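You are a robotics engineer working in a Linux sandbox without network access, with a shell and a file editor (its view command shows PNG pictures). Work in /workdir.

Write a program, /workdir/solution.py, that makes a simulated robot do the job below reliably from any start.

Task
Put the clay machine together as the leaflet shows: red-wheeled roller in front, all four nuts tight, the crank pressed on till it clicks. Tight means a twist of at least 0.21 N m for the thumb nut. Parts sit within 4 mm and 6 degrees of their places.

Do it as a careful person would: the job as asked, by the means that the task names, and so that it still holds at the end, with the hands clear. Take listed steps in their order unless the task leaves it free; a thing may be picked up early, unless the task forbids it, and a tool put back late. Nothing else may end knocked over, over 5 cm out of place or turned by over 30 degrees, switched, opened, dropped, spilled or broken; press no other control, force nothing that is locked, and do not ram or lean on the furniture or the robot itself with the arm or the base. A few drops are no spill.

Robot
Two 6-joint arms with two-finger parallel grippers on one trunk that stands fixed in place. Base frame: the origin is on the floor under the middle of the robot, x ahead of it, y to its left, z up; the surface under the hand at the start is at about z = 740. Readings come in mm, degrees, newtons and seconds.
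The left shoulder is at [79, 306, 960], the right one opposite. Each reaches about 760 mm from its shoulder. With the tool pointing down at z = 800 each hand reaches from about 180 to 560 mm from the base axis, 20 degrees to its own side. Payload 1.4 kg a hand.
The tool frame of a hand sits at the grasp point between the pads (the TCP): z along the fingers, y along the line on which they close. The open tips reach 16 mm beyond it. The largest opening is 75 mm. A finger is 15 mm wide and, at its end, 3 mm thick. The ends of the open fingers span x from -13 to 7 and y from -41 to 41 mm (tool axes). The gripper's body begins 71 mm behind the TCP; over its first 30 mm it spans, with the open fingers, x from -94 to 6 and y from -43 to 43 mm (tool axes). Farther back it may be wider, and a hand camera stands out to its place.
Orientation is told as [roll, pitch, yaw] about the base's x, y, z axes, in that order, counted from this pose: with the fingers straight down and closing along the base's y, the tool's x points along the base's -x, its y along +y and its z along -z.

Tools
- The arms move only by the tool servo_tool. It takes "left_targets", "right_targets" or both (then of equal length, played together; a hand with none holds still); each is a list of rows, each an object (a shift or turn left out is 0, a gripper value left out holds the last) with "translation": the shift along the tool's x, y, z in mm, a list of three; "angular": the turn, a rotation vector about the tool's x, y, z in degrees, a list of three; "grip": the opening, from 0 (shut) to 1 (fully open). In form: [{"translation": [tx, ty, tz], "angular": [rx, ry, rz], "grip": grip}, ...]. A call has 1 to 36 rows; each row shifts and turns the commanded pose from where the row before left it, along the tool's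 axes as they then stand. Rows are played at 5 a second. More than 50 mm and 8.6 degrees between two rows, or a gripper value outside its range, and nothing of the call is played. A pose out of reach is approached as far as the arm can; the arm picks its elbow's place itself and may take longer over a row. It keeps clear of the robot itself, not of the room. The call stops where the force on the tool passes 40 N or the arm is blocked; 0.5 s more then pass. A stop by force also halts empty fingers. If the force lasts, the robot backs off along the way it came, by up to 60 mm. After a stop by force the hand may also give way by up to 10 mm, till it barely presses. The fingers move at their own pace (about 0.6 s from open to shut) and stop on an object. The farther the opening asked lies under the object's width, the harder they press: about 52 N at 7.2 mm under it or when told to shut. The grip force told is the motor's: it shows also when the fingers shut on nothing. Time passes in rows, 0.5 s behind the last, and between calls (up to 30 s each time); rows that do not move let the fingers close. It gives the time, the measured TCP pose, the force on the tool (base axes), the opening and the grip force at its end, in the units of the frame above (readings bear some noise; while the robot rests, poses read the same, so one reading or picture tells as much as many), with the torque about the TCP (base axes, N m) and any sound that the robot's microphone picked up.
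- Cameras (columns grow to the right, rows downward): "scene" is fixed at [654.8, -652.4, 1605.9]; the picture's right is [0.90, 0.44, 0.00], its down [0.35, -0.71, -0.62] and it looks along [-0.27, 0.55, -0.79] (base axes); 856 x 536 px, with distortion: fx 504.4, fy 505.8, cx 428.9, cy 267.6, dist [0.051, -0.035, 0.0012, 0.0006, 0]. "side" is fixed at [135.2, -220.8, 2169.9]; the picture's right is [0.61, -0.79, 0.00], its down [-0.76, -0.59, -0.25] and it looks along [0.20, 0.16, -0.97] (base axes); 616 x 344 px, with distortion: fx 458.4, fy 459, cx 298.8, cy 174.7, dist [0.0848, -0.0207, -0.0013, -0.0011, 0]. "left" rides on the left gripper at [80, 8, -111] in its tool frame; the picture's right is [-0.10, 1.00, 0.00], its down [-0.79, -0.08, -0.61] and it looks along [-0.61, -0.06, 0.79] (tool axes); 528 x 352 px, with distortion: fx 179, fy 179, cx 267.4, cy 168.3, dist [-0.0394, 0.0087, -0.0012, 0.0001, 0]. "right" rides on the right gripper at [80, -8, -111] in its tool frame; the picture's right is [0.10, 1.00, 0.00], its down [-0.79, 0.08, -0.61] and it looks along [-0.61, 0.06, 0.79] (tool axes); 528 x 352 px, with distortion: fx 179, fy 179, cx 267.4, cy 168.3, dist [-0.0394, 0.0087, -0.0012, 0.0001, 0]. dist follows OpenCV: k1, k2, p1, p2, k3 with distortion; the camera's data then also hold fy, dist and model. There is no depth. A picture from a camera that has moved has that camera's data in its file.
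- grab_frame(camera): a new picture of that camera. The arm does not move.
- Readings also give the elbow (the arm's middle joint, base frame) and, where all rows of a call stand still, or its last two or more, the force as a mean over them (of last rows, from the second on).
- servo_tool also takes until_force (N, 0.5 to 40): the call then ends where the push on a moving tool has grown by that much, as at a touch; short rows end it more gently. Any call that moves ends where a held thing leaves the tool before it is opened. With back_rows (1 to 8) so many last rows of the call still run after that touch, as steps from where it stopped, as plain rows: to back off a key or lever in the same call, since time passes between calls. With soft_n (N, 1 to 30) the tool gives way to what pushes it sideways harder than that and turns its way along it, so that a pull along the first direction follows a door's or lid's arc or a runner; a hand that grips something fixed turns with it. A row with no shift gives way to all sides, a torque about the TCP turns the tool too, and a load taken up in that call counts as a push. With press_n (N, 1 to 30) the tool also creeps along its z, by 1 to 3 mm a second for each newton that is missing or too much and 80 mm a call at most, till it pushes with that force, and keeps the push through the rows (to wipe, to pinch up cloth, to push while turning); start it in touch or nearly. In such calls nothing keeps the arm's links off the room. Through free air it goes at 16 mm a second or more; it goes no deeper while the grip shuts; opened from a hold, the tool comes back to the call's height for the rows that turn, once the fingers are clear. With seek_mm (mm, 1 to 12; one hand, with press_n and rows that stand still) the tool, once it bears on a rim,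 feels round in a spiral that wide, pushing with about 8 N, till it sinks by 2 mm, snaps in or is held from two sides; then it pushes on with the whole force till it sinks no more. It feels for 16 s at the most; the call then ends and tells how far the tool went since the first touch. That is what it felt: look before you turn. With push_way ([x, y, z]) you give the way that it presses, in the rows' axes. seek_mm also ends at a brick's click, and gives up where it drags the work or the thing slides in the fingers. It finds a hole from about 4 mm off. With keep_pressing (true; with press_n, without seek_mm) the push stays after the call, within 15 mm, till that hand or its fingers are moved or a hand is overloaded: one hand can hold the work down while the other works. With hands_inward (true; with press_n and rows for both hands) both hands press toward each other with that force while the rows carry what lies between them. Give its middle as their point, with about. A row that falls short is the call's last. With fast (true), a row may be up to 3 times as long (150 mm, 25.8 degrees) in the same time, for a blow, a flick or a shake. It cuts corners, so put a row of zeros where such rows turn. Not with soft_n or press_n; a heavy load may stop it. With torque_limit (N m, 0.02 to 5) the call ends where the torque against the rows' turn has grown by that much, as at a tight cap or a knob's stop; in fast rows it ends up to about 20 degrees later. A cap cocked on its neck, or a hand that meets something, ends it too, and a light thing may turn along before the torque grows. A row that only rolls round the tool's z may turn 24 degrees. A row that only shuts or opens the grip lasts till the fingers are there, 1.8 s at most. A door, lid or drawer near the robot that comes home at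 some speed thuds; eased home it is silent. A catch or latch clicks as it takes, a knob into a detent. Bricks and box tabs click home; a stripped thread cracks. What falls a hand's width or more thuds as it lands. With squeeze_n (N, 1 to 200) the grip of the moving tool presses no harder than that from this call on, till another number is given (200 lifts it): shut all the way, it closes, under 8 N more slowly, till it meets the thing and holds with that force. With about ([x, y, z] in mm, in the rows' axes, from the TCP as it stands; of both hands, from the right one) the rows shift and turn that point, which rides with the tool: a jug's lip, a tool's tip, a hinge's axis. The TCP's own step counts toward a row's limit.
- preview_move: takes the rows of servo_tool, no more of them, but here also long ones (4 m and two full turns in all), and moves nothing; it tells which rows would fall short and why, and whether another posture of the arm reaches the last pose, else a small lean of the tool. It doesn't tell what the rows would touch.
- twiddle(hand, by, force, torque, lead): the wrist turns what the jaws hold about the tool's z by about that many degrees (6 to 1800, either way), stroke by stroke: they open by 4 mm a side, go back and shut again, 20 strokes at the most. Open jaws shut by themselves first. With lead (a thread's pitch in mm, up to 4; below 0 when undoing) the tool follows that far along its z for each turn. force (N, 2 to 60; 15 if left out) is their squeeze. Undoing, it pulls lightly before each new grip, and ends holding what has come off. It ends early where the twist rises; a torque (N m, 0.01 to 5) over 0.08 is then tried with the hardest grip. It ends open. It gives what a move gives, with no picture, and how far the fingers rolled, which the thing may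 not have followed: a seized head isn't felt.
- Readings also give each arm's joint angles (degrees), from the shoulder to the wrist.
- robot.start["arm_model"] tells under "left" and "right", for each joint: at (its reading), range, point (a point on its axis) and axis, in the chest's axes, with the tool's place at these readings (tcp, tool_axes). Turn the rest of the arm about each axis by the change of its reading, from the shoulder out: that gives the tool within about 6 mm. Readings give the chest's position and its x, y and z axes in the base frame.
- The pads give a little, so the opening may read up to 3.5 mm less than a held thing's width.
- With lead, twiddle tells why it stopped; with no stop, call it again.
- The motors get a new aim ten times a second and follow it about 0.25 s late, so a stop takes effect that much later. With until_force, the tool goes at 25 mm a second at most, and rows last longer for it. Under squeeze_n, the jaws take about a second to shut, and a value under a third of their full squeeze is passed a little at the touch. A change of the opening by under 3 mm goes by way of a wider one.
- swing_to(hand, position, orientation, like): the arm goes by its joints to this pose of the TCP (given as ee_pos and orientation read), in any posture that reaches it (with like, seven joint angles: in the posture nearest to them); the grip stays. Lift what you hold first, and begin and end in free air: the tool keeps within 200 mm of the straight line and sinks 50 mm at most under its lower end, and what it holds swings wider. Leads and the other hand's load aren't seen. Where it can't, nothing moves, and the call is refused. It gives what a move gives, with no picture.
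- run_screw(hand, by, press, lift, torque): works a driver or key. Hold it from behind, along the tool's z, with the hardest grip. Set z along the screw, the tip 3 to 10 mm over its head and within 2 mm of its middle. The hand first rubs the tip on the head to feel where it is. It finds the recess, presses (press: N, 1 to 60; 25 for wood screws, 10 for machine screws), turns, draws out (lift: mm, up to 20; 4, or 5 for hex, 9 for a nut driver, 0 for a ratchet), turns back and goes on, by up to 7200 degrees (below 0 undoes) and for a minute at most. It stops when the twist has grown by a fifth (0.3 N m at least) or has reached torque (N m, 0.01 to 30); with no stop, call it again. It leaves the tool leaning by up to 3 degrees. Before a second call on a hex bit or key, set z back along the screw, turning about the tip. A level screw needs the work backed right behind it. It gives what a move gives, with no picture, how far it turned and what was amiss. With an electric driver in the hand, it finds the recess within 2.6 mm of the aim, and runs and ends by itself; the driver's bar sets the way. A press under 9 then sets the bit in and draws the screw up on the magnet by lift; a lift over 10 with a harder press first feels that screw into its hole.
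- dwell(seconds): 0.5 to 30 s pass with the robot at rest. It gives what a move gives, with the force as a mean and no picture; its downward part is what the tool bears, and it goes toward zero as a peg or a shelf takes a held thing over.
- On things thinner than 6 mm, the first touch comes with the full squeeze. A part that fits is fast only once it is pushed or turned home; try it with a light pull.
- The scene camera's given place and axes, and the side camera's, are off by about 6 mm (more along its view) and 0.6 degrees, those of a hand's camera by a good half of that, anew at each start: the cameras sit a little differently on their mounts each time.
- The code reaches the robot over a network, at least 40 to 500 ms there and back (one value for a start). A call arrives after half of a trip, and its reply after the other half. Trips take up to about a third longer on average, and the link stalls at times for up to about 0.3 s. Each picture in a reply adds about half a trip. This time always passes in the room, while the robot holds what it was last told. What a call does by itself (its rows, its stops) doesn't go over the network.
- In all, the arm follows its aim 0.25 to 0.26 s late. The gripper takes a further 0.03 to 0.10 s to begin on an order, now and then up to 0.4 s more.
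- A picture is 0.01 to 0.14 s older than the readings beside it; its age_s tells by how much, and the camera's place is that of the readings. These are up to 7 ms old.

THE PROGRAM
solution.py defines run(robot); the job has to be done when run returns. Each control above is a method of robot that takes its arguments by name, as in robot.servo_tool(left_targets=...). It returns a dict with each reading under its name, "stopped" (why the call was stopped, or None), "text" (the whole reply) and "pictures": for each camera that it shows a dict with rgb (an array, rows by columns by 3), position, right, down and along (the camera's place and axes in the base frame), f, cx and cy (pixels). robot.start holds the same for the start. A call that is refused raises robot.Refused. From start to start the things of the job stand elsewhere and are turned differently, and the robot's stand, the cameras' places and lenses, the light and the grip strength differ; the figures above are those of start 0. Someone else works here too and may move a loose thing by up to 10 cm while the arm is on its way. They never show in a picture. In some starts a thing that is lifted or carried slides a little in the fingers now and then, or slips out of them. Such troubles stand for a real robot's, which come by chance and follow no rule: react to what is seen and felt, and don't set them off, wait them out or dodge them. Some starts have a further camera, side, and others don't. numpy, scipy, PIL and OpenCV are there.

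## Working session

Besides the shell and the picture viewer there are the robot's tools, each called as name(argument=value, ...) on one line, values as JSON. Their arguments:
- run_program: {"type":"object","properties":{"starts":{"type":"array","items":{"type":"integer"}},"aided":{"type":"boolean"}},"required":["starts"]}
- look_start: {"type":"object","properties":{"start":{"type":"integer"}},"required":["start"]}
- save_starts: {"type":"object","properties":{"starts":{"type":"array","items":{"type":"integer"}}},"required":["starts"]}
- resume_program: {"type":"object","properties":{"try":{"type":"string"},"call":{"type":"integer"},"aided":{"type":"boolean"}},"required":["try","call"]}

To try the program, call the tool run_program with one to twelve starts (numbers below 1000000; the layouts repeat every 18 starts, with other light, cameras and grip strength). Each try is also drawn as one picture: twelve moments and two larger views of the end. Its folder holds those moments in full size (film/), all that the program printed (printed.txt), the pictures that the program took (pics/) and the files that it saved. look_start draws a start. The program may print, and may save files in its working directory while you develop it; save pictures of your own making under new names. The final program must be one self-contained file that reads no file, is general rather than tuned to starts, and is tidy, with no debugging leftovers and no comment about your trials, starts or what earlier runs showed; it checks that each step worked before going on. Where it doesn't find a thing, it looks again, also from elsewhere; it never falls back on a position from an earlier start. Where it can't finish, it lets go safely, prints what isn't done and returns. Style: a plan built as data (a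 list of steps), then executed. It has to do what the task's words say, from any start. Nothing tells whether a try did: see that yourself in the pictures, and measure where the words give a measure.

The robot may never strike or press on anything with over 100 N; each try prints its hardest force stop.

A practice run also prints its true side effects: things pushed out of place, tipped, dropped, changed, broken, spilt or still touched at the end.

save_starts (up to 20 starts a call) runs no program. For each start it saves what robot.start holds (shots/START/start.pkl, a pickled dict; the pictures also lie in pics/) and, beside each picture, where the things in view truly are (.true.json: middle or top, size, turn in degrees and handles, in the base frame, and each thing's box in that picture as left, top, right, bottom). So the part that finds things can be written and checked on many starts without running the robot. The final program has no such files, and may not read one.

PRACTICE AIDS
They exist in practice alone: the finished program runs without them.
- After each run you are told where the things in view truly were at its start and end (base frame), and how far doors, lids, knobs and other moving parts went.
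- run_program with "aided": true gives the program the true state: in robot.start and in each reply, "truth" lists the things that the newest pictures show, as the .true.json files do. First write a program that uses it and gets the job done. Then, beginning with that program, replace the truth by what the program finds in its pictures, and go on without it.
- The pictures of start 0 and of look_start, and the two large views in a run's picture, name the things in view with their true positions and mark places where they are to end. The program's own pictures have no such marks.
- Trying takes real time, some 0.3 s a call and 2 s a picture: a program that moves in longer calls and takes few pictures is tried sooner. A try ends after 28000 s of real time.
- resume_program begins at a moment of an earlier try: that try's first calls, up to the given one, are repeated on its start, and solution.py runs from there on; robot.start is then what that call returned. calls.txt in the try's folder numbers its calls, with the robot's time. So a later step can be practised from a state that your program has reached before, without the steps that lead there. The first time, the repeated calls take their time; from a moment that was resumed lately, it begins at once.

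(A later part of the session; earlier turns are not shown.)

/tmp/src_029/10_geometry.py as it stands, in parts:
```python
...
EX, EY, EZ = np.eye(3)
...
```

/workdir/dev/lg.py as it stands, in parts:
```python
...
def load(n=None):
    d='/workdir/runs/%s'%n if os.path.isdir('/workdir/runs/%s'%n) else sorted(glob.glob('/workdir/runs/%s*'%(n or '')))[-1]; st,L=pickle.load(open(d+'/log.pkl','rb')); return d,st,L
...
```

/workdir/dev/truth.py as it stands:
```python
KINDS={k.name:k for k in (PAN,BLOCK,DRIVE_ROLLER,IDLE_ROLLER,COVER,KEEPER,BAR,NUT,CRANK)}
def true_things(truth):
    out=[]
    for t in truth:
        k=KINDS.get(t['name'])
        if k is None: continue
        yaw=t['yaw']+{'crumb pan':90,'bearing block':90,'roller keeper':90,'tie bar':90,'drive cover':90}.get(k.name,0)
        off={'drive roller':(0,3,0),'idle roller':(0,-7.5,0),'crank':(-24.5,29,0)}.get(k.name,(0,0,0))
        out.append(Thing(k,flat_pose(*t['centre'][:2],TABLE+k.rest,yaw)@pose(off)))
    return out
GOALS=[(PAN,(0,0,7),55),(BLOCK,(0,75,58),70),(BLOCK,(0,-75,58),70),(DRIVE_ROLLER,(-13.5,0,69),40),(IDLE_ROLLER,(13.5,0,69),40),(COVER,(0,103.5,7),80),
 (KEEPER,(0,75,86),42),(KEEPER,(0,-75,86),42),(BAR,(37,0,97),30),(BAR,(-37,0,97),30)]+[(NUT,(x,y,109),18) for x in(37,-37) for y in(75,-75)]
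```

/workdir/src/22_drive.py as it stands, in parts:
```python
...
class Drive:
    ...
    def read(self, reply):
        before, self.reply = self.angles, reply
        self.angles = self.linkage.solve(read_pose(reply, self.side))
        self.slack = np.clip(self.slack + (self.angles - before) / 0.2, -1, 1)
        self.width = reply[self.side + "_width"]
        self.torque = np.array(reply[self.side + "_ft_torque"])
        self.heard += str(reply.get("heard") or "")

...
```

run_program(starts=[200,201,203,204,205,206,207,208,210,213,214,215], aided=true)

```text
start 200: the program ran to its end; ended at 2287 s after 769 calls; force stops 0; side effects: none; picture: runs/030_start200/film.png
truly, at the start (base frame, mm): crumb pan middle [314.0, -283.0, 750.0], turned -91.0 degrees; bearing block middle [420.0, -80.0, 754.0], turned 170.0 degrees; roller keeper middle [591.0, -89.0, 752.0], turned -13.0 degrees; tie bar middle [394.0, -287.0, 746.0], turned -96.0 degrees; bearing block middle [544.0, 344.0, 754.0], turned -76.0 degrees; roller keeper middle [421.0, 280.0, 752.0], turned -4.0 degrees; tie bar middle [499.0, -405.0, 746.0], turned -4.0 degrees; drive roller middle [300.0, 1.0, 760.0], turned -2.0 degrees; idle roller middle [360.0, 9.0, 760.0], turned -2.0 degrees; drive cover middle [495.0, 167.0, 791.0], turned -91.0 degrees; crank middle [522.0, -209.0, 750.0], turned -35.0 degrees; thumb nut middle [314.0, 260.0, 748.0], turned -58.0 degrees; thumb nut middle [304.0, 154.0, 748.0], turned 15.0 degrees; thumb nut middle [516.0, 289.0, 748.0], turned -3.0 degrees; thumb nut middle [555.0, 240.0, 748.0], turned -117.0 degrees; roller rest middle [331.0, 4.0, 747.0], turned -92.0 degrees
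truly, at the end (base frame, mm): crumb pan middle [509.0, -11.0, 758.0], turned 90.0 degrees; bearing block middle [510.0, -86.0, 814.0], turned 90.0 degrees; roller keeper middle [511.0, -85.0, 828.0], turned -90.0 degrees; tie bar middle [546.0, -9.0, 846.0], turned -90.0 degrees; bearing block middle [509.0, 65.0, 814.0], turned -90.0 degrees; roller keeper middle [509.0, 64.0, 828.0], turned -90.0 degrees; tie bar middle [473.0, -10.0, 846.0], turned 90.0 degrees; drive roller middle [496.0, -14.0, 812.0], turned -180.0 degrees; idle roller middle [523.0, -4.0, 812.0], turned 0.0 degrees; drive cover middle [509.0, 92.0, 799.0], turned -90.0 degrees; crank middle [497.0, -132.0, 787.0], turned 6.0 degrees; thumb nut middle [473.0, -85.0, 860.0], turned 139.0 degrees; thumb nut middle [547.0, -85.0, 860.0], turned -110.0 degrees; thumb nut middle [473.0, 65.0, 860.0], turned -51.0 degrees; thumb nut middle [547.0, 65.0, 860.0], turned -173.0 degrees; stepping stone middle [550.0, -585.0, 747.0], turned -90.0 degrees
set the left roller keeper on: the roller keeper is not where it was
The clay machine is put together.

start 201: the program ran to its end; ended at 2012 s after 711 calls; force stops 0; side effects: none; picture: runs/030_start201/film.png
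truly, at the start (base frame, mm): crumb pan middle [441.0, 188.0, 750.0], turned 147.0 degrees; bearing block middle [32.0, 551.0, 754.0], turned 68.0 degrees; roller keeper middle [239.0, 696.0, 752.0], turned -180.0 degrees; tie bar middle [553.0, 406.0, 746.0], turned 94.0 degrees; bearing block middle [378.0, 633.0, 754.0], turned -160.0 degrees; roller keeper middle [169.0, 644.0, 752.0], turned -151.0 degrees; tie bar middle [586.0, 206.0, 746.0], turned 140.0 degrees; drive roller middle [259.0, 313.0, 760.0], turned 47.0 degrees; idle roller middle [293.0, 363.0, 760.0], turned 47.0 degrees; drive cover middle [132.0, 475.0, 791.0], turned -28.0 degrees; crank middle [648.0, 288.0, 750.0], turned 30.0 degrees; thumb nut middle [120.0, 562.0, 748.0], turned -6.0 degrees; thumb nut middle [182.0, 436.0, 748.0], turned -48.0 degrees; thumb nut middle [120.0, 734.0, 748.0], turned 99.0 degrees; thumb nut middle [282.0, 592.0, 748.0], turned -17.0 degrees; roller rest middle [277.0, 338.0, 747.0], turned -43.0 degrees
truly, at the end (base frame, mm): crumb pan middle [403.0, 461.0, 758.0], turned 135.0 degrees; bearing block middle [456.0, 406.0, 814.0], turned -45.0 degrees; roller keeper middle [350.0, 513.0, 828.0], turned 135.0 degrees; tie bar middle [429.0, 486.0, 846.0], turned 135.0 degrees; bearing block middle [349.0, 513.0, 814.0], turned 135.0 degrees; roller keeper middle [456.0, 407.0, 828.0], turned 135.0 degrees; tie bar middle [378.0, 433.0, 846.0], turned 135.0 degrees; drive roller middle [396.0, 447.0, 812.0], turned -135.0 degrees; idle roller middle [408.0, 474.0, 812.0], turned 45.0 degrees; drive cover middle [330.0, 533.0, 799.0], turned -45.0 degrees; crank middle [479.0, 364.0, 787.0], turned -136.0 degrees; thumb nut middle [324.0, 486.0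, 860.0], turned -178.0 degrees; thumb nut middle [430.0, 380.0, 860.0], turned -34.0 degrees; thumb nut middle [482.0, 433.0, 860.0], turned 77.0 degrees; thumb nut middle [376.0, 539.0, 860.0], turned 38.0 degrees; roller rest middle [277.0, 337.0, 747.0], turned -44.0 degrees
set the right bearing block on: the bearing block is not where it was
start the rear right nut: the thumb nut has slipped out of the fingers
The clay machine is put together.

start 203: the program ran to its end; ended at 2232 s after 787 calls; force stops 0; side effects: none; picture: runs/030_start203/film.png
truly, at the start (base frame, mm): crumb pan middle [386.0, -314.0, 750.0], turned -149.0 degrees; bearing block middle [521.0, 402.0, 754.0], turned 66.0 degrees; roller keeper middle [432.0, 139.0, 752.0], turned 118.0 degrees; tie bar middle [488.0, -282.0, 746.0], turned -87.0 degrees; bearing block middle [454.0, 257.0, 754.0], turned 80.0 degrees; roller keeper middle [494.0, 328.0, 752.0], turned -95.0 degrees; tie bar middle [545.0, -243.0, 746.0], turned 77.0 degrees; drive roller middle [371.0, -39.0, 760.0], turned 13.0 degrees; idle roller middle [427.0, -15.0, 760.0], turned 13.0 degrees; drive cover middle [737.0, 368.0, 791.0], turned 52.0 degrees; crank middle [637.0, -300.0, 750.0], turned 28.0 degrees; thumb nut middle [320.0, 243.0, 748.0], turned -82.0 degrees; thumb nut middle [334.0, 154.0, 748.0], turned 129.0 degrees; thumb nut middle [570.0, 219.0, 748.0], turned 109.0 degrees; thumb nut middle [584.0, 167.0, 748.0], turned -164.0 degrees
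truly, at the end (base frame, mm): crumb pan middle [561.0, -10.0, 758.0], turned -90.0 degrees; bearing block middle [560.0, -86.0, 814.0], turned 90.0 degrees; roller keeper middle [560.0, 65.0, 828.0], turned 91.0 degrees; tie bar middle [523.0, -10.0, 846.0], turned 90.0 degrees; bearing block middle [560.0, 65.0, 814.0], turned 90.0 degrees; roller keeper middle [560.0, -86.0, 828.0], turned -90.0 degrees; tie bar middle [597.0, -10.0, 846.0], turned 90.0 degrees; drive roller middle [546.0, -13.0, 812.0], turned 180.0 degrees; idle roller middle [573.0, -3.0, 812.0], turned 0.0 degrees; drive cover middle [561.0, 94.0, 799.0], turned -90.0 degrees; crank middle [545.0, -131.0, 787.0], turned 179.0 degrees; thumb nut middle [523.0, -85.0, 860.0], turned 130.0 degrees; thumb nut middle [597.0, -85.0, 860.0], turned -15.0 degrees; thumb nut middle [523.0, 65.0, 860.0], turned 93.0 degrees; thumb nut middle [597.0, 65.0, 860.0], turned -139.0 degrees
The clay machine is put together.

start 204: the program ran to its end; ended at 2559 s after 882 calls; force stops 0; side effects: none; picture: runs/030_start204/film.png
truly, at the start (base frame, mm): crumb pan middle [335.0, -418.0, 750.0], turned -78.0 degrees; bearing block middle [599.0, 87.0, 754.0], turned -82.0 degrees; roller keeper middle [614.0, -8.0, 752.0], turned 7.0 degrees; tie bar middle [421.0, -308.0, 746.0], turned 99.0 degrees; bearing block middle [436.0, 272.0, 754.0], turned 6.0 degrees; roller keeper middle [656.0, -215.0, 752.0], turned -171.0 degrees; tie bar middle [510.0, -372.0, 746.0], turned -88.0 degrees; drive roller middle [289.0, -128.0, 760.0], turned -5.0 degrees; idle roller middle [349.0, -122.0, 760.0], turned -5.0 degrees; drive cover middle [499.0, 89.0, 791.0], turned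 -114.0 degrees; crank middle [673.0, -354.0, 750.0], turned -13.0 degrees; thumb nut middle [321.0, 129.0, 748.0], turned -111.0 degrees; thumb nut middle [270.0, 42.0, 748.0], turned -95.0 degrees; thumb nut middle [491.0, 214.0, 748.0], turned -110.0 degrees; thumb nut middle [535.0, 155.0, 748.0], turned -62.0 degrees; roller rest middle [320.0, -126.0, 747.0], turned -95.0 degrees
truly, at the end (base frame, mm): crumb pan middle [509.0, -111.0, 758.0], turned 90.0 degrees; bearing block middle [510.0, -186.0, 814.0], turned 90.0 degrees; roller keeper middle [510.0, -35.0, 828.0], turned 90.0 degrees; tie bar middle [546.0, -111.0, 846.0], turned -90.0 degrees; bearing block middle [509.0, -34.0, 814.0], turned 90.0 degrees; roller keeper middle [510.0, -185.0, 828.0], turned 90.0 degrees; tie bar middle [473.0, -111.0, 846.0], turned 90.0 degrees; drive roller middle [497.0, -113.0, 812.0], turned -180.0 degrees; idle roller middle [523.0, -104.0, 812.0], turned 0.0 degrees; drive cover middle [509.0, -7.0, 799.0], turned -90.0 degrees; crank middle [499.0, -231.0, 787.0], turned 1.0 degrees; thumb nut middle [547.0, -185.0, 860.0], turned 85.0 degrees; thumb nut middle [547.0, -35.0, 860.0], turned 112.0 degrees; thumb nut middle [473.0, -185.0, 860.0], turned 165.0 degrees; thumb nut middle [473.0, -35.0, 860.0], turned -136.0 degrees; roller rest middle [320.0, -126.0, 747.0], turned -95.0 degrees
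The clay machine is put together.

start 205: the program ran to its end; ended at 3056 s after 1030 calls; force stops 0; side effects: none; picture: runs/030_start205/film.png
truly, at the start (base frame, mm): crumb pan middle [332.0, -360.0, 750.0], turned 84.0 degrees; bearing block middle [301.0, 276.0, 754.0], turned -160.0 degrees; roller keeper middle [430.0, 202.0, 752.0], turned -139.0 degrees; tie bar middle [597.0, -170.0, 746.0], turned -143.0 degrees; bearing block middle [495.0, 395.0, 754.0], turned 71.0 degrees; roller keeper middle [635.0, 53.0, 752.0], turned 176.0 degrees; tie bar middle [397.0, -240.0, 746.0], turned -93.0 degrees; drive roller middle [317.0, -8.0, 760.0], turned -4.0 degrees; idle roller middle [377.0, -1.0, 760.0], turned -4.0 degrees; drive cover middle [640.0, 306.0, 791.0], turned 24.0 degrees; crank middle [531.0, -299.0, 750.0], turned -23.0 degrees; thumb nut middle [430.0, 280.0, 748.0], turned -97.0 degrees; thumb nut middle [296.0, 155.0, 748.0], turned -9.0 degrees; thumb nut middle [480.0, 320.0, 748.0], turned -68.0 degrees; thumb nut middle [546.0, 270.0, 748.0], turned -67.0 degrees; roller rest middle [348.0, -6.0, 747.0], turned -94.0 degrees
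truly, at the end (base frame, mm): crumb pan middle [509.0, -11.0, 758.0], turned -90.0 degrees; bearing block middle [510.0, -86.0, 814.0], turned 90.0 degrees; roller keeper middle [509.0, 64.0, 828.0], turned -90.0 degrees; tie bar middle [547.0, -11.0, 846.0], turned -90.0 degrees; bearing block middle [509.0, 65.0, 814.0], turned 90.0 degrees; roller keeper middle [509.0, -85.0, 828.0], turned -90.0 degrees; tie bar middle [472.0, -10.0, 846.0], turned -90.0 degrees; drive roller middle [496.0, -14.0, 812.0], turned -180.0 degrees; idle roller middle [523.0, -4.0, 812.0], turned 0.0 degrees; drive cover middle [509.0, 92.0, 799.0], turned -90.0 degrees; crank middle [496.0, -132.0, 787.0], turned 8.0 degrees; thumb nut middle [547.0, -85.0, 860.0], turned 133.0 degrees; thumb nut middle [473.0, 65.0, 860.0], turned -95.0 degrees; thumb nut middle [473.0, -85.0, 860.0], turned 15.0 degrees; thumb nut middle [547.0, 65.0, 860.0], turned -122.0 degrees; stepping stone middle [550.0, -585.0, 747.0], turned -90.0 degrees
set the right roller keeper on: the roller keeper does not go in
set the right roller keeper on: the roller keeper does not go in
start the front right nut: the left arm was stopped (stopped in row 9 (left hand): the held thing left the tool; the commanded 
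The clay machine is put together.

start 206: the program ran to its end; ended at 2532 s after 896 calls; force stops 0; side effects: none; picture: runs/030_start206/film.png
truly, at the start (base frame, mm): crumb pan middle [342.0, -382.0, 750.0], turned -85.0 degrees; bearing block middle [385.0, 182.0, 754.0], turned 76.0 degrees; roller keeper middle [480.0, -83.0, 754.0], turned -156.0 degrees; tie bar middle [443.0, -447.0, 746.0], turned 59.0 degrees; bearing block middle [433.0, 30.0, 754.0], turned -39.0 degrees; roller keeper middle [618.0, 201.0, 752.0], turned -1.0 degrees; tie bar middle [527.0, -415.0, 746.0], turned -94.0 degrees; drive roller middle [326.0, -152.0, 760.0], turned 1.0 degrees; idle roller middle [386.0, -141.0, 760.0], turned 1.0 degrees; drive cover middle [416.0, 117.0, 791.0], turned 78.0 degrees; crank middle [615.0, -282.0, 750.0], turned 32.0 degrees; thumb nut middle [448.0, 235.0, 748.0], turned -66.0 degrees; thumb nut middle [345.0, 8.0, 748.0], turned -63.0 degrees; thumb nut middle [543.0, 129.0, 748.0], turned -95.0 degrees; thumb nut middle [608.0, 96.0, 748.0], turned -73.0 degrees; roller rest middle [357.0, -148.0, 747.0], turned -89.0 degrees
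truly, at the end (base frame, mm): crumb pan middle [559.0, -110.0, 758.0], turned 90.0 degrees; bearing block middle [560.0, -186.0, 814.0], turned 90.0 degrees; roller keeper middle [560.0, -35.0, 828.0], turned -90.0 degrees; tie bar middle [522.0, -111.0, 846.0], turned 90.0 degrees; bearing block middle [560.0, -35.0, 814.0], turned -90.0 degrees; roller keeper middle [560.0, -186.0, 828.0], turned 90.0 degrees; tie bar middle [597.0, -110.0, 846.0], turned 90.0 degrees; drive roller middle [547.0, -113.0, 812.0], turned -180.0 degrees; idle roller middle [574.0, -103.0, 812.0], turned 0.0 degrees; drive cover middle [559.0, -7.0, 799.0], turned -90.0 degrees; crank middle [547.0, -231.0, 787.0], turned 179.0 degrees; thumb nut middle [523.0, -185.0, 860.0], turned -157.0 degrees; thumb nut middle [597.0, -35.0, 860.0], turned -146.0 degrees; thumb nut middle [597.0, -185.0, 860.0], turned -166.0 degrees; thumb nut middle [523.0, -35.0, 860.0], turned -156.0 degrees; roller rest middle [355.0, -148.0, 747.0], turned -89.0 degrees
set the right bearing block on: the bearing block is not where it was
tighten the rear left nut: the nut does not come tight
The clay machine is put together.

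start 207: the program ran to its end; ended at 2623 s after 989 calls; force stops 0; side effects: none; picture: runs/030_start207/film.png
truly, at the start (base frame, mm): crumb pan middle [364.0, -396.0, 750.0], turned 93.0 degrees; bearing block middle [445.0, 43.0, 754.0], turned -96.0 degrees; roller keeper middle [675.0, -115.0, 752.0], turned 140.0 degrees; tie bar middle [560.0, -300.0, 746.0], turned 176.0 degrees; bearing block middle [539.0, 269.0, 754.0], turned 99.0 degrees; roller keeper middle [610.0, -2.0, 752.0], turned -97.0 degrees; tie bar middle [495.0, -474.0, 746.0], turned 98.0 degrees; drive roller middle [349.0, -174.0, 760.0], turned -10.0 degrees; idle roller middle [410.0, -174.0, 760.0], turned -10.0 degrees; drive cover middle [652.0, 137.0, 791.0], turned 12.0 degrees; crank middle [634.0, -466.0, 750.0], turned 26.0 degrees; thumb nut middle [402.0, 169.0, 748.0], turned -62.0 degrees; thumb nut middle [476.0, -64.0, 748.0], turned -100.0 degrees; thumb nut middle [474.0, 204.0, 748.0], turned -55.0 degrees; thumb nut middle [590.0, 68.0, 748.0], turned -116.0 degrees; roller rest middle [380.0, -176.0, 747.0], turned -100.0 degrees
truly, at the end (base frame, mm): crumb pan middle [561.0, -160.0, 758.0], turned -90.0 degrees; bearing block middle [559.0, -85.0, 814.0], turned -90.0 degrees; roller keeper middle [560.0, -235.0, 828.0], turned 90.0 degrees; tie bar middle [522.0, -160.0, 846.0], turned -90.0 degrees; bearing block middle [560.0, -236.0, 814.0], turned -90.0 degrees; roller keeper middle [560.0, -85.0, 828.0], turned -90.0 degrees; tie bar middle [596.0, -160.0, 846.0], turned -90.0 degrees; drive roller middle [546.0, -163.0, 812.0], turned 180.0 degrees; idle roller middle [573.0, -155.0, 812.0], turned 0.0 degrees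; drive cover middle [559.0, -57.0, 799.0], turned -90.0 degrees; crank middle [544.0, -281.0, 787.0], turned 180.0 degrees; thumb nut middle [523.0, -85.0, 860.0], turned 168.0 degrees; thumb nut middle [597.0, -85.0, 860.0], turned -127.0 degrees; thumb nut middle [523.0, -235.0, 860.0], turned -138.0 degrees; thumb nut middle [597.0, -235.0, 860.0], turned -162.0 degrees; roller rest middle [378.0, -175.0, 747.0], turned -100.0 degrees
start the rear left nut: the thumb nut has slipped out of the fingers
The clay machine is put together.

start 208: the program ran to its end; ended at 2295 s after 838 calls; force stops 0; side effects: none; picture: runs/030_start208/film.png
truly, at the start (base frame, mm): crumb pan middle [321.0, -152.0, 750.0], turned 173.0 degrees; bearing block middle [639.0, 338.0, 754.0], turned -20.0 degrees; roller keeper middle [624.0, 135.0, 752.0], turned 133.0 degrees; tie bar middle [476.0, -197.0, 746.0], turned -115.0 degrees; bearing block middle [368.0, 263.0, 754.0], turned -179.0 degrees; roller keeper middle [518.0, 349.0, 752.0], turned 112.0 degrees; tie bar middle [659.0, -51.0, 746.0], turned 88.0 degrees; drive roller middle [306.0, 22.0, 760.0], turned 8.0 degrees; idle roller middle [364.0, 41.0, 760.0], turned 8.0 degrees; drive cover middle [525.0, 279.0, 791.0], turned -96.0 degrees; crank middle [633.0, -195.0, 750.0], turned -11.0 degrees; thumb nut middle [308.0, 432.0, 748.0], turned -15.0 degrees; thumb nut middle [294.0, 207.0, 748.0], turned 31.0 degrees; thumb nut middle [557.0, 421.0, 748.0], turned -167.0 degrees; thumb nut middle [563.0, 206.0, 748.0], turned -103.0 degrees; roller rest middle [336.0, 31.0, 747.0], turned -82.0 degrees
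truly, at the end (base frame, mm): crumb pan middle [511.0, 40.0, 758.0], turned 90.0 degrees; bearing block middle [510.0, -36.0, 814.0], turned -90.0 degrees; roller keeper middle [509.0, -35.0, 828.0], turned 90.0 degrees; tie bar middle [546.0, 40.0, 846.0], turned -90.0 degrees; bearing block middle [510.0, 115.0, 814.0], turned 90.0 degrees; roller keeper middle [510.0, 115.0, 828.0], turned 90.0 degrees; tie bar middle [474.0, 40.0, 846.0], turned 90.0 degrees; drive roller middle [496.0, 37.0, 812.0], turned 180.0 degrees; idle roller middle [524.0, 48.0, 812.0], turned 0.0 degrees; drive cover middle [510.0, 142.0, 799.0], turned -91.0 degrees; crank middle [495.0, -81.0, 787.0], turned 179.0 degrees; thumb nut middle [473.0, -35.0, 860.0], turned 151.0 degrees; thumb nut middle [547.0, -35.0, 860.0], turned -99.0 degrees; thumb nut middle [547.0, 115.0, 860.0], turned 161.0 degrees; thumb nut middle [473.0, 115.0, 860.0], turned -68.0 degrees; stepping stone middle [550.0, -535.0, 747.0], turned -90.0 degrees
set the crumb pan in: the crumb pan is not where it was
The clay machine is put together.

start 210: the program ran to its end; ended at 2345 s after 809 calls; force stops 0; side effects: none; picture: runs/030_start210/film.png
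truly, at the start (base frame, mm): crumb pan middle [365.0, -237.0, 750.0], turned -76.0 degrees; bearing block middle [433.0, 203.0, 754.0], turned 98.0 degrees; roller keeper middle [454.0, 393.0, 752.0], turned 105.0 degrees; tie bar middle [472.0, -243.0, 746.0], turned -86.0 degrees; bearing block middle [614.0, 270.0, 754.0], turned 33.0 degrees; roller keeper middle [590.0, 392.0, 752.0], turned -80.0 degrees; tie bar middle [527.0, -315.0, 746.0], turned -78.0 degrees; drive roller middle [376.0, -13.0, 760.0], turned 3.0 degrees; idle roller middle [435.0, 1.0, 760.0], turned 3.0 degrees; drive cover middle [451.0, 286.0, 791.0], turned 98.0 degrees; crank middle [628.0, -208.0, 750.0], turned 20.0 degrees; thumb nut middle [325.0, 323.0, 748.0], turned -95.0 degrees; thumb nut middle [462.0, 136.0, 748.0], turned -71.0 degrees; thumb nut middle [708.0, 198.0, 748.0], turned -34.0 degrees; thumb nut middle [556.0, 157.0, 748.0], turned -65.0 degrees; roller rest middle [406.0, -7.0, 747.0], turned -87.0 degrees
truly, at the end (base frame, mm): crumb pan middle [559.0, -9.0, 758.0], turned -90.0 degrees; bearing block middle [559.0, 66.0, 814.0], turned 90.0 degrees; roller keeper middle [560.0, -85.0, 828.0], turned 89.0 degrees; tie bar middle [523.0, -11.0, 846.0], turned -91.0 degrees; bearing block middle [559.0, -86.0, 814.0], turned 90.0 degrees; roller keeper middle [559.0, 65.0, 828.0], turned -90.0 degrees; tie bar middle [597.0, -11.0, 846.0], turned 91.0 degrees; drive roller middle [546.0, -13.0, 812.0], turned 180.0 degrees; idle roller middle [573.0, -5.0, 812.0], turned 0.0 degrees; drive cover middle [560.0, 91.0, 799.0], turned -90.0 degrees; crank middle [544.0, -131.0, 787.0], turned 180.0 degrees; thumb nut middle [523.0, -85.0, 860.0],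 turned 101.0 degrees; thumb nut middle [523.0, 65.0, 860.0], turned -92.0 degrees; thumb nut middle [597.0, -85.0, 860.0], turned -107.0 degrees; thumb nut middle [597.0, 65.0, 860.0], turned -3.0 degrees
The clay machine is put together.

start 213: the program ran to its end; ended at 2237 s after 781 calls; force stops 0; side effects: none; picture: runs/030_start213/film.png
truly, at the start (base frame, mm): crumb pan middle [328.0, -198.0, 750.0], turned -40.0 degrees; bearing block middle [280.0, 446.0, 754.0], turned 13.0 degrees; roller keeper middle [608.0, -46.0, 752.0], turned -166.0 degrees; tie bar middle [436.0, -267.0, 746.0], turned -94.0 degrees; bearing block middle [520.0, 338.0, 754.0], turned -140.0 degrees; roller keeper middle [648.0, 336.0, 752.0], turned 62.0 degrees; tie bar middle [489.0, -279.0, 746.0], turned -83.0 degrees; drive roller middle [295.0, 20.0, 760.0], turned -12.0 degrees; idle roller middle [356.0, 18.0, 760.0], turned -12.0 degrees; drive cover middle [398.0, 299.0, 791.0], turned 62.0 degrees; crank middle [633.0, -166.0, 750.0], turned -32.0 degrees; thumb nut middle [301.0, 328.0, 748.0], turned -90.0 degrees; thumb nut middle [298.0, 248.0, 748.0], turned 128.0 degrees; thumb nut middle [665.0, 255.0, 748.0], turned -84.0 degrees; thumb nut middle [624.0, 148.0, 748.0], turned -59.0 degrees; roller rest middle [326.0, 18.0, 747.0], turned -102.0 degrees
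truly, at the end (base frame, mm): crumb pan middle [511.0, 39.0, 758.0], turned -90.0 degrees; bearing block middle [510.0, -35.0, 814.0], turned -90.0 degrees; roller keeper middle [511.0, -35.0, 828.0], turned 90.0 degrees; tie bar middle [473.0, 41.0, 846.0], turned -90.0 degrees; bearing block middle [509.0, 115.0, 814.0], turned -90.0 degrees; roller keeper middle [509.0, 115.0, 828.0], turned 90.0 degrees; tie bar middle [547.0, 39.0, 846.0], turned 89.0 degrees; drive roller middle [496.0, 37.0, 812.0], turned -180.0 degrees; idle roller middle [523.0, 47.0, 812.0], turned 0.0 degrees; drive cover middle [511.0, 144.0, 799.0], turned -90.0 degrees; crank middle [495.0, -82.0, 787.0], turned -180.0 degrees; thumb nut middle [547.0, 115.0, 860.0], turned -34.0 degrees; thumb nut middle [473.0, 115.0, 860.0], turned -157.0 degrees; thumb nut middle [547.0, -35.0, 860.0], turned -136.0 degrees; thumb nut middle [473.0, -35.0, 860.0], turned -105.0 degrees; stepping stone middle [550.0, -535.0, 747.0], turned -90.0 degrees
The clay machine is put together.

start 214: the program ran to its end; ended at 2392 s after 727 calls; force stops 0; side effects: none; picture: runs/030_start214/film.png
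truly, at the start (base frame, mm): crumb pan middle [295.0, -232.0, 750.0], turned -85.0 degrees; bearing block middle [508.0, 368.0, 754.0], turned 144.0 degrees; roller keeper middle [622.0, 191.0, 752.0], turned -20.0 degrees; tie bar middle [412.0, -242.0, 746.0], turned 106.0 degrees; bearing block middle [421.0, 257.0, 754.0], turned -111.0 degrees; roller keeper middle [688.0, 333.0, 752.0], turned -1.0 degrees; tie bar middle [500.0, -272.0, 746.0], turned 81.0 degrees; drive roller middle [296.0, -41.0, 760.0], turned -13.0 degrees; idle roller middle [357.0, -44.0, 760.0], turned -13.0 degrees; drive cover middle [393.0, 382.0, 791.0], turned 53.0 degrees; crank middle [578.0, -194.0, 750.0], turned -8.0 degrees; thumb nut middle [387.0, 187.0, 748.0], turned -62.0 degrees; thumb nut middle [357.0, 115.0, 748.0], turned 4.0 degrees; thumb nut middle [504.0, 228.0, 748.0], turned 23.0 degrees; thumb nut middle [559.0, 152.0, 748.0], turned -59.0 degrees; roller rest middle [327.0, -44.0, 747.0], turned -103.0 degrees
truly, at the end (base frame, mm): crumb pan middle [511.0, -13.0, 758.0], turned -90.0 degrees; bearing block middle [510.0, -86.0, 814.0], turned 90.0 degrees; roller keeper middle [510.0, 65.0, 828.0], turned 89.0 degrees; tie bar middle [473.0, -10.0, 846.0], turned -90.0 degrees; bearing block middle [509.0, 65.0, 814.0], turned -90.0 degrees; roller keeper middle [511.0, -85.0, 828.0], turned -90.0 degrees; tie bar middle [548.0, -10.0, 846.0], turned 90.0 degrees; drive roller middle [496.0, -13.0, 812.0], turned -180.0 degrees; idle roller middle [523.0, -4.0, 812.0], turned 0.0 degrees; drive cover middle [510.0, 93.0, 799.0], turned -90.0 degrees; crank middle [497.0, -131.0, 787.0], turned 174.0 degrees; thumb nut middle [547.0, -85.0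, 860.0], turned -148.0 degrees; thumb nut middle [473.0, 65.0, 860.0], turned -34.0 degrees; thumb nut middle [473.0, -85.0, 860.0], turned -55.0 degrees; thumb nut middle [547.0, 65.0, 860.0], turned -5.0 degrees; stepping stone middle [550.0, -585.0, 747.0], turned -90.0 degrees
The clay machine is put together.

start 215: the program ran to its end; ended at 2588 s after 924 calls; force stops 0; side effects: none; picture: runs/030_start215/film.png
truly, at the start (base frame, mm): crumb pan middle [372.0, -422.0, 750.0], turned 63.0 degrees; bearing block middle [442.0, 149.0, 754.0], turned -88.0 degrees; roller keeper middle [415.0, 231.0, 752.0], turned -51.0 degrees; tie bar middle [490.0, -276.0, 746.0], turned -89.0 degrees; bearing block middle [544.0, 158.0, 754.0], turned -155.0 degrees; roller keeper middle [659.0, 342.0, 752.0], turned -103.0 degrees; tie bar middle [532.0, -241.0, 746.0], turned -94.0 degrees; drive roller middle [344.0, -85.0, 760.0], turned -9.0 degrees; idle roller middle [405.0, -84.0, 760.0], turned -9.0 degrees; drive cover middle [387.0, 342.0, 791.0], turned -136.0 degrees; crank middle [642.0, -275.0, 750.0], turned 13.0 degrees; thumb nut middle [328.0, 260.0, 748.0], turned -103.0 degrees; thumb nut middle [332.0, 83.0, 748.0], turned -102.0 degrees; thumb nut middle [684.0, 274.0, 748.0], turned 9.0 degrees; thumb nut middle [650.0, 143.0, 748.0], turned 61.0 degrees; roller rest middle [375.0, -86.0, 747.0], turned -99.0 degrees
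truly, at the end (base frame, mm): crumb pan middle [559.0, -59.0, 758.0], turned 90.0 degrees; bearing block middle [560.0, -136.0, 814.0], turned -90.0 degrees; roller keeper middle [560.0, 15.0, 828.0], turned -90.0 degrees; tie bar middle [523.0, -60.0, 846.0], turned -90.0 degrees; bearing block middle [560.0, 15.0, 814.0], turned -90.0 degrees; roller keeper middle [561.0, -135.0, 828.0], turned -90.0 degrees; tie bar middle [597.0, -60.0, 846.0], turned -90.0 degrees; drive roller middle [546.0, -64.0, 812.0], turned 180.0 degrees; idle roller middle [574.0, -54.0, 812.0], turned 0.0 degrees; drive cover middle [560.0, 43.0, 799.0], turned -90.0 degrees; crank middle [544.0, -182.0, 787.0], turned 180.0 degrees; thumb nut middle [597.0, -135.0, 860.0], turned 143.0 degrees; thumb nut middle [523.0, 15.0, 860.0], turned -10.0 degrees; thumb nut middle [523.0, -135.0, 860.0], turned -81.0 degrees; thumb nut middle [597.0, 15.0, 860.0], turned 9.0 degrees
set the crumb pan in: the crumb pan is not where it was
set the front tie bar on: the tie bar has slipped out of the fingers
The clay machine is put together.
```

```bash
cd /workdir; cp -r src /tmp/src_030; grep -h strip runs/030_start215/said.txt | cut -c1-150; for d in runs/030*; do echo ${d: -3} $(grep "tight 0\|tight [0-9]" $d/said.txt | awk '{printf "%.1f/%.2f ", $3,$4}') '|' $(grep press $d/said.txt | tail -1 | cut -c1-110); done; python - <<'E'
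exec(open('/workdir/dev/lg.py').read())
for d in sorted(glob.glob('runs/030*')):
    st,L=pickle.load(open(d+'/log.pkl','rb'))
    T=[r for r in L if any(t['name']=='crank' for t in r.get('truth',[]))][-1]['truth']
    print(d[-3:],[{k:v for k,v in t.items() if k in('centre','yaw','tilt','size','handles')} for t in T if t['name'] in('crank',)],[t['centre'] for t in T if t['name']=='drive roller'],[l.split('crank')[1].strip() for l in open(d+'/said.txt') if 'over crank' in l][-1:])
E
```

```text
[900] strip 0.25 2.189043561017286 [ 0.28 -0.39 -0.41]  stopped in row 3 (right hand): the torque grew by the amount asked; the commanded pose is now 
[905] strip 0.5 15.386047007571946 [ 0.03  0.09 -0.27]  stopped in row 4 (right hand): the torque grew by the amount asked; the commanded pose is now 
[910] strip 0.8 18.3597414217175 [ 0.07  0.08 -0.3 ]  stopped in row 5 (right hand): the torque grew by the amount asked; the commanded pose is now th
[915] strip 1.2 74.74027766604934 [-0.03 -0.03 -0.1 ]  stopped in row 14 (right hand): the held thing left the tool; the commanded pose is now the mea
[920] strip 2.0 157.4539706321547 [0.1  0.07 0.61]  None [([597.0, -135.0, 860.0], 143.0), ([523.0, 15.0, 860.0], -10.0), ([523.0, -135.0, 860.0], -81
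200 0.0/0.68 0.0/0.32 0.0/0.38 0.0/0.29 | [754] press 5 [-0.27 5.53 -0.51 0.18 -0.15 0.33] 5.1 snap None
201 0.0/0.74 0.0/0.30 0.0/0.61 0.0/0.58 | [701] press 5 [ 3.61 4.38 -1.33 0.14 -0.15 0.29] 4.8 snap None
203 0.0/0.70 0.0/0.56 0.0/0.55 0.0/0.70 | [775] press 5 [-1.18 6.87 -0.47 0.53 -0.04 0.14] 4.6 snap None
204 0.0/0.57 0.0/0.51 0.0/0.46 0.0/0.38 | [867] press 5 [0.19 5.89 0.65 0.41 0.11 0.31] 4.9 snap None
205 0.0/0.47 0.0/0.71 0.0/0.66 0.0/0.63 | [1015] press 5 [ 0.29 5.59 -0.72 0.13 -0.01 0.11] 4.9 snap None
206 0.0/0.58 0.0/0.62 0.0/0.27 0.0/0.72 | [873] press 5 [0.5 6.63 0.94 0.5 0.15 0.23] 4.7 snap None
207 0.0/0.68 0.0/0.44 0.0/0.59 0.0/0.62 | [966] press 5 [ 1.22 6.07 -0.71 0.29 0.05 0.03] 4.4 snap None
208 0.0/0.48 0.0/0.75 0.0/0.52 0.0/0.43 | [826] press 5 [-0.96 7.06 -0.15 0.49 0.22 0.41] 5.0 snap None
210 0.0/0.66 0.0/0.52 0.0/0.41 0.0/0.64 | [794] press 5 [-0.88 6.18 -0.95 0.56 -0.09 0.39] 4.6 snap None
213 0.0/0.48 0.0/0.69 0.0/0.58 0.0/0.43 | [769] press 5 [-0.46 5.45 -0. 0.42 0.15 0.53] 4.5 snap None
214 0.0/0.70 0.0/0.45 0.0/0.52 0.0/0.32 | [712] press 5 [-0.45 6.38 -0.75 0.43 -0.03 0.25] 4.5 snap None
215 0.0/0.58 0.0/0.48 0.0/0.64 0.0/0.69 | [870] press 5 [-0.03 5.87 -0.53 0.2 -0.03 0.08] 5.0 snap None
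200 [{'centre': [497.0, -132.0, 787.0], 'size': [70.0, 21.0, 58.0], 'yaw': 6.0, 'tilt': 90}] [[496.0, -14.0, 812.0]] ['0.44 53 [ 0.49  1.17  1.03 -0.2  -0.41 -0.51]']
201 [{'centre': [479.0, 364.0, 787.0], 'size': [70.0, 21.0, 58.0], 'yaw': -136.0, 'tilt': 90}] [[396.0, 447.0, 812.0]] ['0.68 17 [ 0.32  0.41  0.31 -0.11 -0.04  0.63]']
203 [{'centre': [545.0, -131.0, 787.0], 'size': [70.0, 21.0, 58.0], 'yaw': 179.0, 'tilt': 90}] [[546.0, -13.0, 812.0]] ['0.74 16 [ 0.59  0.55 -1.58  0.14  0.22  0.98]']
204 [{'centre': [499.0, -231.0, 787.0], 'size': [70.0, 21.0, 58.0], 'yaw': 1.0, 'tilt': 90}] [[497.0, -113.0, 812.0]] ['0.60 30 [ 0.7   1.17  2.05 -0.14  0.4  -0.23]']
205 [{'centre': [496.0, -132.0, 787.0], 'size': [70.0, 21.0, 58.0], 'yaw': 8.0, 'tilt': 90}] [[496.0, -14.0, 812.0]] ['0.56 32 [ 0.63  1.77  1.81  0.14 -0.13  0.15]']
206 [{'centre': [547.0, -231.0, 787.0], 'size': [70.0, 21.0, 58.0], 'yaw': 179.0, 'tilt': 90}] [[547.0, -113.0, 812.0]] ['0.54 101 [ 0.77  2.34  0.95 -0.12  0.21  0.23]']
207 [{'centre': [544.0, -281.0, 787.0], 'size': [70.0, 21.0, 58.0], 'yaw': 180.0, 'tilt': 90}] [[546.0, -163.0, 812.0]] ['0.57 97 [ 0.5   1.09 -0.25  0.47  1.76  0.58]']
208 [{'centre': [495.0, -81.0, 787.0], 'size': [70.0, 21.0, 58.0], 'yaw': 179.0, 'tilt': 90}] [[496.0, 37.0, 812.0]] ['0.75 14 [ 0.68  0.69 -2.54  0.38  0.35  1.19]']
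210 [{'centre': [544.0, -131.0, 787.0], 'size': [70.0, 21.0, 58.0], 'yaw': 180.0, 'tilt': 90}] [[546.0, -13.0, 812.0]] ['0.00 0 [-0.  0. -0. -0. -0.  0.]']
213 [{'centre': [495.0, -82.0, 787.0], 'size': [70.0, 21.0, 58.0], 'yaw': -180.0, 'tilt': 90}] [[496.0, 37.0, 812.0]] ['0.58 16 [ 0.33  0.27 -2.63  0.37  0.37  0.51]']
214 [{'centre': [497.0, -131.0, 787.0], 'size': [70.0, 21.0, 58.0], 'yaw': 174.0, 'tilt': 90}] [[496.0, -13.0, 812.0]] ['0.45 53 [ 0.24  0.88  0.09 -0.9  -0.25  0.33]']
215 [{'centre': [544.0, -182.0, 787.0], 'size': [70.0, 21.0, 58.0], 'yaw': 180.0, 'tilt': 90}] [[546.0, -64.0, 812.0]] ['0.47 35 [ 0.3   1.52 -0.55 -0.06  0.   -0.3 ]']
```

View /workdir/runs/030_start204/film.png

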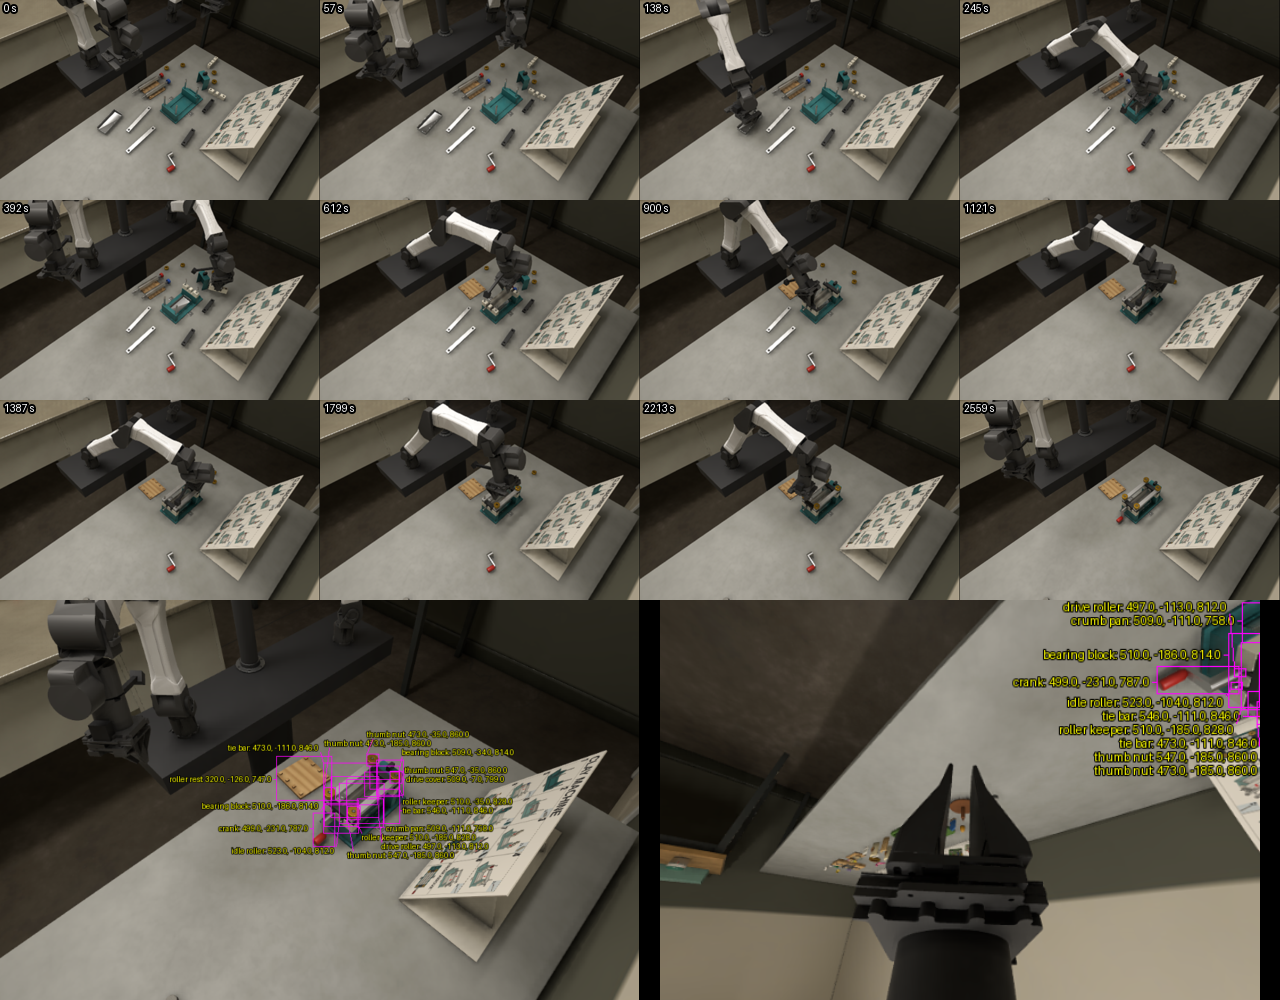

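```bash
cd /workdir; cat > dev/strokes.py <<'E'
exec(open('/workdir/dev/lg.py').read())
for d in sorted(glob.glob('runs/'+sys.argv[1])):
    st,L=pickle.load(open(d+'/log.pkl','rb')); seq=[]; out=[]; M=[]
    for r in L+[dict(tag='')]:
        if 'stroke' in r: seq.append(r['stroke'])
        if r['tag']=='tighten' and 'miss' in r: M.append(r['miss'])
        if r['tag']!='tighten' and seq:
            k=max([i for i,s in enumerate(seq) if s[2]<.15 and not s[3]]+[0])
            out.append('%dx%d=%d:'%(k+1,np.median([s[0] for s in seq]),sum(s[0] for s in seq[:k+1]))+' '.join('%d%s%.2f'%(s[0],'!' if s[3] else '/',s[2]) for s in seq[k+1:])); seq=[]
    M=np.array(M); print(d[-3:],'retries',(np.linalg.norm(M-EZ,axis=1)>5).sum(),'/',len(M)); print('   ',*out,sep='\n    ')
E
python dev/strokes.py '030*' | grep -v '^ *$' | cut -c1-140
```

```text
200 retries 6 / 72
    16x128=2061:121!0.49 3!0.68
    12x169=2032:165!0.15 3!0.63 4!0.32
    16x138=2219:60!0.20 26!0.39 3!0.38
    12x169=2029:157!0.34 4!0.29
201 retries 0 / 61
    12x169=2033:163!0.25 3!0.64 3!0.74
    12x169=2033:161!0.36 7!0.11 9!0.72 9!0.30
    12x169=2034:164!0.16 1!0.19 4!0.63 6!0.61
    12x169=2034:151!0.45 4!0.58
203 retries 4 / 82
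    19x113=2166:82!0.44 16!0.70
    15x143=2158:47!0.43 4!0.56
    19x113=2163:112!0.08 3!0.64 1!0.55
    16x138=2218:28!0.41 3!0.70
204 retries 2 / 77
    18x123=2229:1!0.19 1!0.41 1!0.04 1!0.32 1!0.57
    13x164=2135:45!0.54 3!0.51
    14x153=2151:5!0.34 3!0.46
    13x169=2200:4!0.54 1!0.18 1!0.05 0!0.19 2!0.34 4!0.24 2!0.34 2!0.38
205 retries 24 / 101
    24x98=2369:29!0.49 3!0.47
    16x133=2143:20!0.43 4!0.71
    16x128=2060:47!0.38 67!0.46 4!0.66
    12x169=2032:161!0.48 3!0.63
206 retries 32 / 112
    24x94=2205:65!0.49 2!0.58
    15x138=2082:137!0.01 5!0.53 9!0.62
    18x118=2139:27!0.31 30!0.45 2!0.27
    12x169=2032:121!0.28 46!0.29 9!0.72
207 retries 19 / 97
    24x88=2135:33!0.33 3!0.68
    14x148=2085:129!0.53 1!0.20 1!0.24 1!0.28 0!0.44
    17x123=2105:82!0.53 1!0.59
    12x169=2031:159!0.36 3!0.62
208 retries 10 / 86
    17x138=2226:35!0.39 2!0.19 2!0.20 2!0.37 2!0.26 3!0.40 2!0.48
    12x169=2032:152!0.35 17!0.23 19!0.54 4!0.75
    18x123=2228:73!0.47 2!0.52
    13x164=2136:41!0.23 3!0.57 2!0.43
210 retries 4 / 81
    19x114=2169:106!0.68 2!0.66
    15x144=2161:76!0.39 2!0.52
    18x123=2231:36!0.16 123!0.13 6!0.68 2!0.41
    15x148=2138:52!0.67 2!0.64
213 retries 15 / 87
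    17x128=2189:43!0.49 3!0.48
    12x169=2033:155!0.32 14!0.69
    19x123=2281:3!0.55 2!0.58
    14x154=2067:145!0.56 10!0.17 12!0.30 14!0.43
214 retries 2 / 70
    18x118=2133:28!0.55 18!0.70
    12x168=2027:157!0.55 21!0.45
    16x128=2061:79!0.30 41!0.53 2!0.52
    12x169=2031:149!0.26 12!0.80 12!0.32
215 retries 1 / 80
    21x104=2191:6!0.53 6!0.58
    18x119=2143:100!0.73 1!0.48
    19x124=2357:12!0.48 4!0.64
    13x158=2066:145!0.44 12!0.69
```

```bash
cd /workdir; python - <<'E'
exec(open('/workdir/dev/lg.py').read())
for run in ('030_start205','030_start206','030_start207'):
    d,st,L=load(run); out=[]
    for r in L:
        if r['tag']=='tighten' and 'miss' in r:
            s='left' if 'left_targets' in r['args'] else 'right'
            out.append('%s%s'%('*' if len(r['args'][s+'_targets'])<12 else '',','.join('%d'%round(x) for x in r['miss'])))
        if r['tag']=='tighten' and r['call']=='grab_frame': out.append('\n  [%d]'%r['n'])
    print(run,*out)
E
grep SETB runs/030_start206/said.txt
```

```text
030_start205 
  [469] *1,-2,13 *-1,1,0 0,1,4 2,-1,6 *-2,2,-6 *0,1,0 1,-1,5 1,-1,4 1,0,-7 *-2,1,-7 *0,0,-1 1,-1,10 *0,0,-1 0,0,5 0,-1,-5 *-1,1,-4 *0,0,-1 1,-1,7 *0,0,0 -1,0,0 2,0,7 *0,1,-5 *-1,0,-2 0,0,5 0,0,-5 *-2,1,-5 *0,0,0 1,-1,7 *1,0,5 1,0,-4 *-1,0,-4 -1,1,7 *0,0,3 1,0,-3 0,0,-2 -1,0,0 0,0,1 1,0,-2 0,0,-1 -1,1,2 0,0,4 0,0,-2 
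  [637] *2,-2,8 *-1,1,-2 1,0,5 2,-1,4 1,1,0 -1,1,-5 *-1,1,-1 0,-2,6 *0,0,-2 0,0,-2 1,-1,4 -1,1,-6 *1,0,1 0,1,0 0,-1,1 0,0,-3 -1,-1,3 0,1,-3 1,0,5 0,0,-6 *-1,1,-3 0,-1,4 -2,0,-2 
  [771] *1,1,4 2,1,9 *-1,0,-3 0,-1,3 1,2,6 *0,0,-1 -1,-1,-1 -1,-1,-2 0,1,5 1,0,-1 0,0,-1 0,1,2 0,-1,0 -1,1,-1 2,0,2 0,0,-1 -1,-2,-2 2,0,5 -1,0,-5 *-1,0,-2 0,1,2 1,0,1 
  [923] *1,1,0 1,0,2 0,0,-1 0,-1,0 -1,0,1 1,1,1 0,1,0 1,-1,0 -1,-1,0 0,0,1 -1,-1,-2 1,2,2 0,0,0 0,-1,-2
030_start206 
  [340] *0,0,-4 0,-1,3 -1,0,-5 *1,1,3 -2,-1,-7 *-1,0,-4 *3,2,11 *-2,0,-4 
  [366] *0,0,5 -1,0,-10 *2,0,3 0,-1,3 0,0,-3 0,0,1 -1,-1,-6 *-1,0,-2 -2,0,-6 *0,0,-2 1,-1,5 2,1,9 *-2,0,-4 *-2,0,-6 *1,0,2 1,2,4 2,0,11 *-3,-1,-15 *-1,-1,-7 *0,-1,1 1,2,4 0,0,2 2,0,5 *-1,-1,-6 *1,-1,-2 1,1,6 *-1,0,-6 *1,1,4 -1,-1,-4 *-2,0,-2 1,-1,2 0,0,1 2,1,6 *-3,-1,-10 *2,1,3 0,1,-2 4,0,6 *-4,-1,-7 *-1,1,3 0,0,1 1,0,1 
  [528] *-1,0,-1 3,1,5 *-1,-2,-6 *-1,0,-5 *0,0,2 1,-1,3 0,0,-2 0,0,-1 1,0,4 0,0,-2 -1,0,-5 *1,1,0 1,-1,6 -3,1,-4 *0,0,1 0,-1,-1 0,1,-3 -1,0,3 2,0,2 0,0,-1 1,0,0 -3,-1,-5 *0,1,3 *-1,-1,-3 
  [646] *0,1,0 0,-1,0 1,0,3 -1,0,-4 0,0,0 -1,-1,-2 -1,1,-2 3,0,5 0,1,0 -3,0,-6 *1,0,2 -1,-1,-2 1,1,1 0,0,2 1,0,-1 1,-1,7 *-1,1,-1 0,0,0 1,0,1 -1,0,-1 -2,-1,-3 2,2,2 -1,-1,-2 
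  [775] *0,0,-1 -2,0,-8 *0,1,1 1,0,0 1,0,-1 2,0,4 0,-1,3 1,0,2 0,-1,-1 -1,0,0 1,1,0 -1,0,-1 2,1,3 -1,0,-1 -1,0,0 0,1,-2
030_start207 
  [448] *0,0,1 0,0,1 1,0,4 1,0,7 *0,0,0 -1,-1,-7 *0,0,1 1,0,2 -2,0,-3 0,1,1 1,0,3 -1,0,-3 0,0,-2 0,0,0 1,0,6 *-2,0,-9 *0,0,-2 2,0,4 0,0,-3 0,0,1 0,0,0 0,0,-2 0,1,1 1,-1,3 0,0,-4 *-2,-1,-3 2,1,10 *0,0,1 0,0,-2 0,0,0 -1,0,-2 1,0,2 
  [605] *-1,0,-5 *0,0,0 1,0,3 2,0,7 *1,0,-2 0,0,3 1,1,6 *-2,0,-6 *1,1,-1 0,-2,0 1,0,6 *-1,-1,-5 *0,0,-1 1,1,5 -1,0,-5 *-1,0,-3 2,0,6 *-2,0,-6 *-1,0,-3 2,1,10 *0,0,-1 1,-1,2 1,0,5 0,0,-3 0,1,-2 -1,-1,-1 *0,1,2 *1,1,4 *0,0,0 
  [733] *1,0,1 1,-1,3 -1,1,2 -1,0,-1 1,-1,4 0,0,2 0,0,1 0,0,2 1,0,2 0,0,0 -1,0,-8 *1,-1,2 1,0,3 -1,0,-5 *0,1,-2 0,0,2 0,0,4 0,1,0 0,0,-1 -2,0,-9 *1,0,2 0,0,3 
  [854] *2,1,3 0,-1,-2 0,0,0 0,0,0 -1,0,-1 0,0,1 0,0,0 0,0,1 0,1,0 0,-1,0 0,1,0 0,0,0 0,0,-1 0,0,0
[89] SETBACK set the right bearing block on the bearing block is not where it was
[363] SETBACK tighten the rear left nut the nut does not come tight
```

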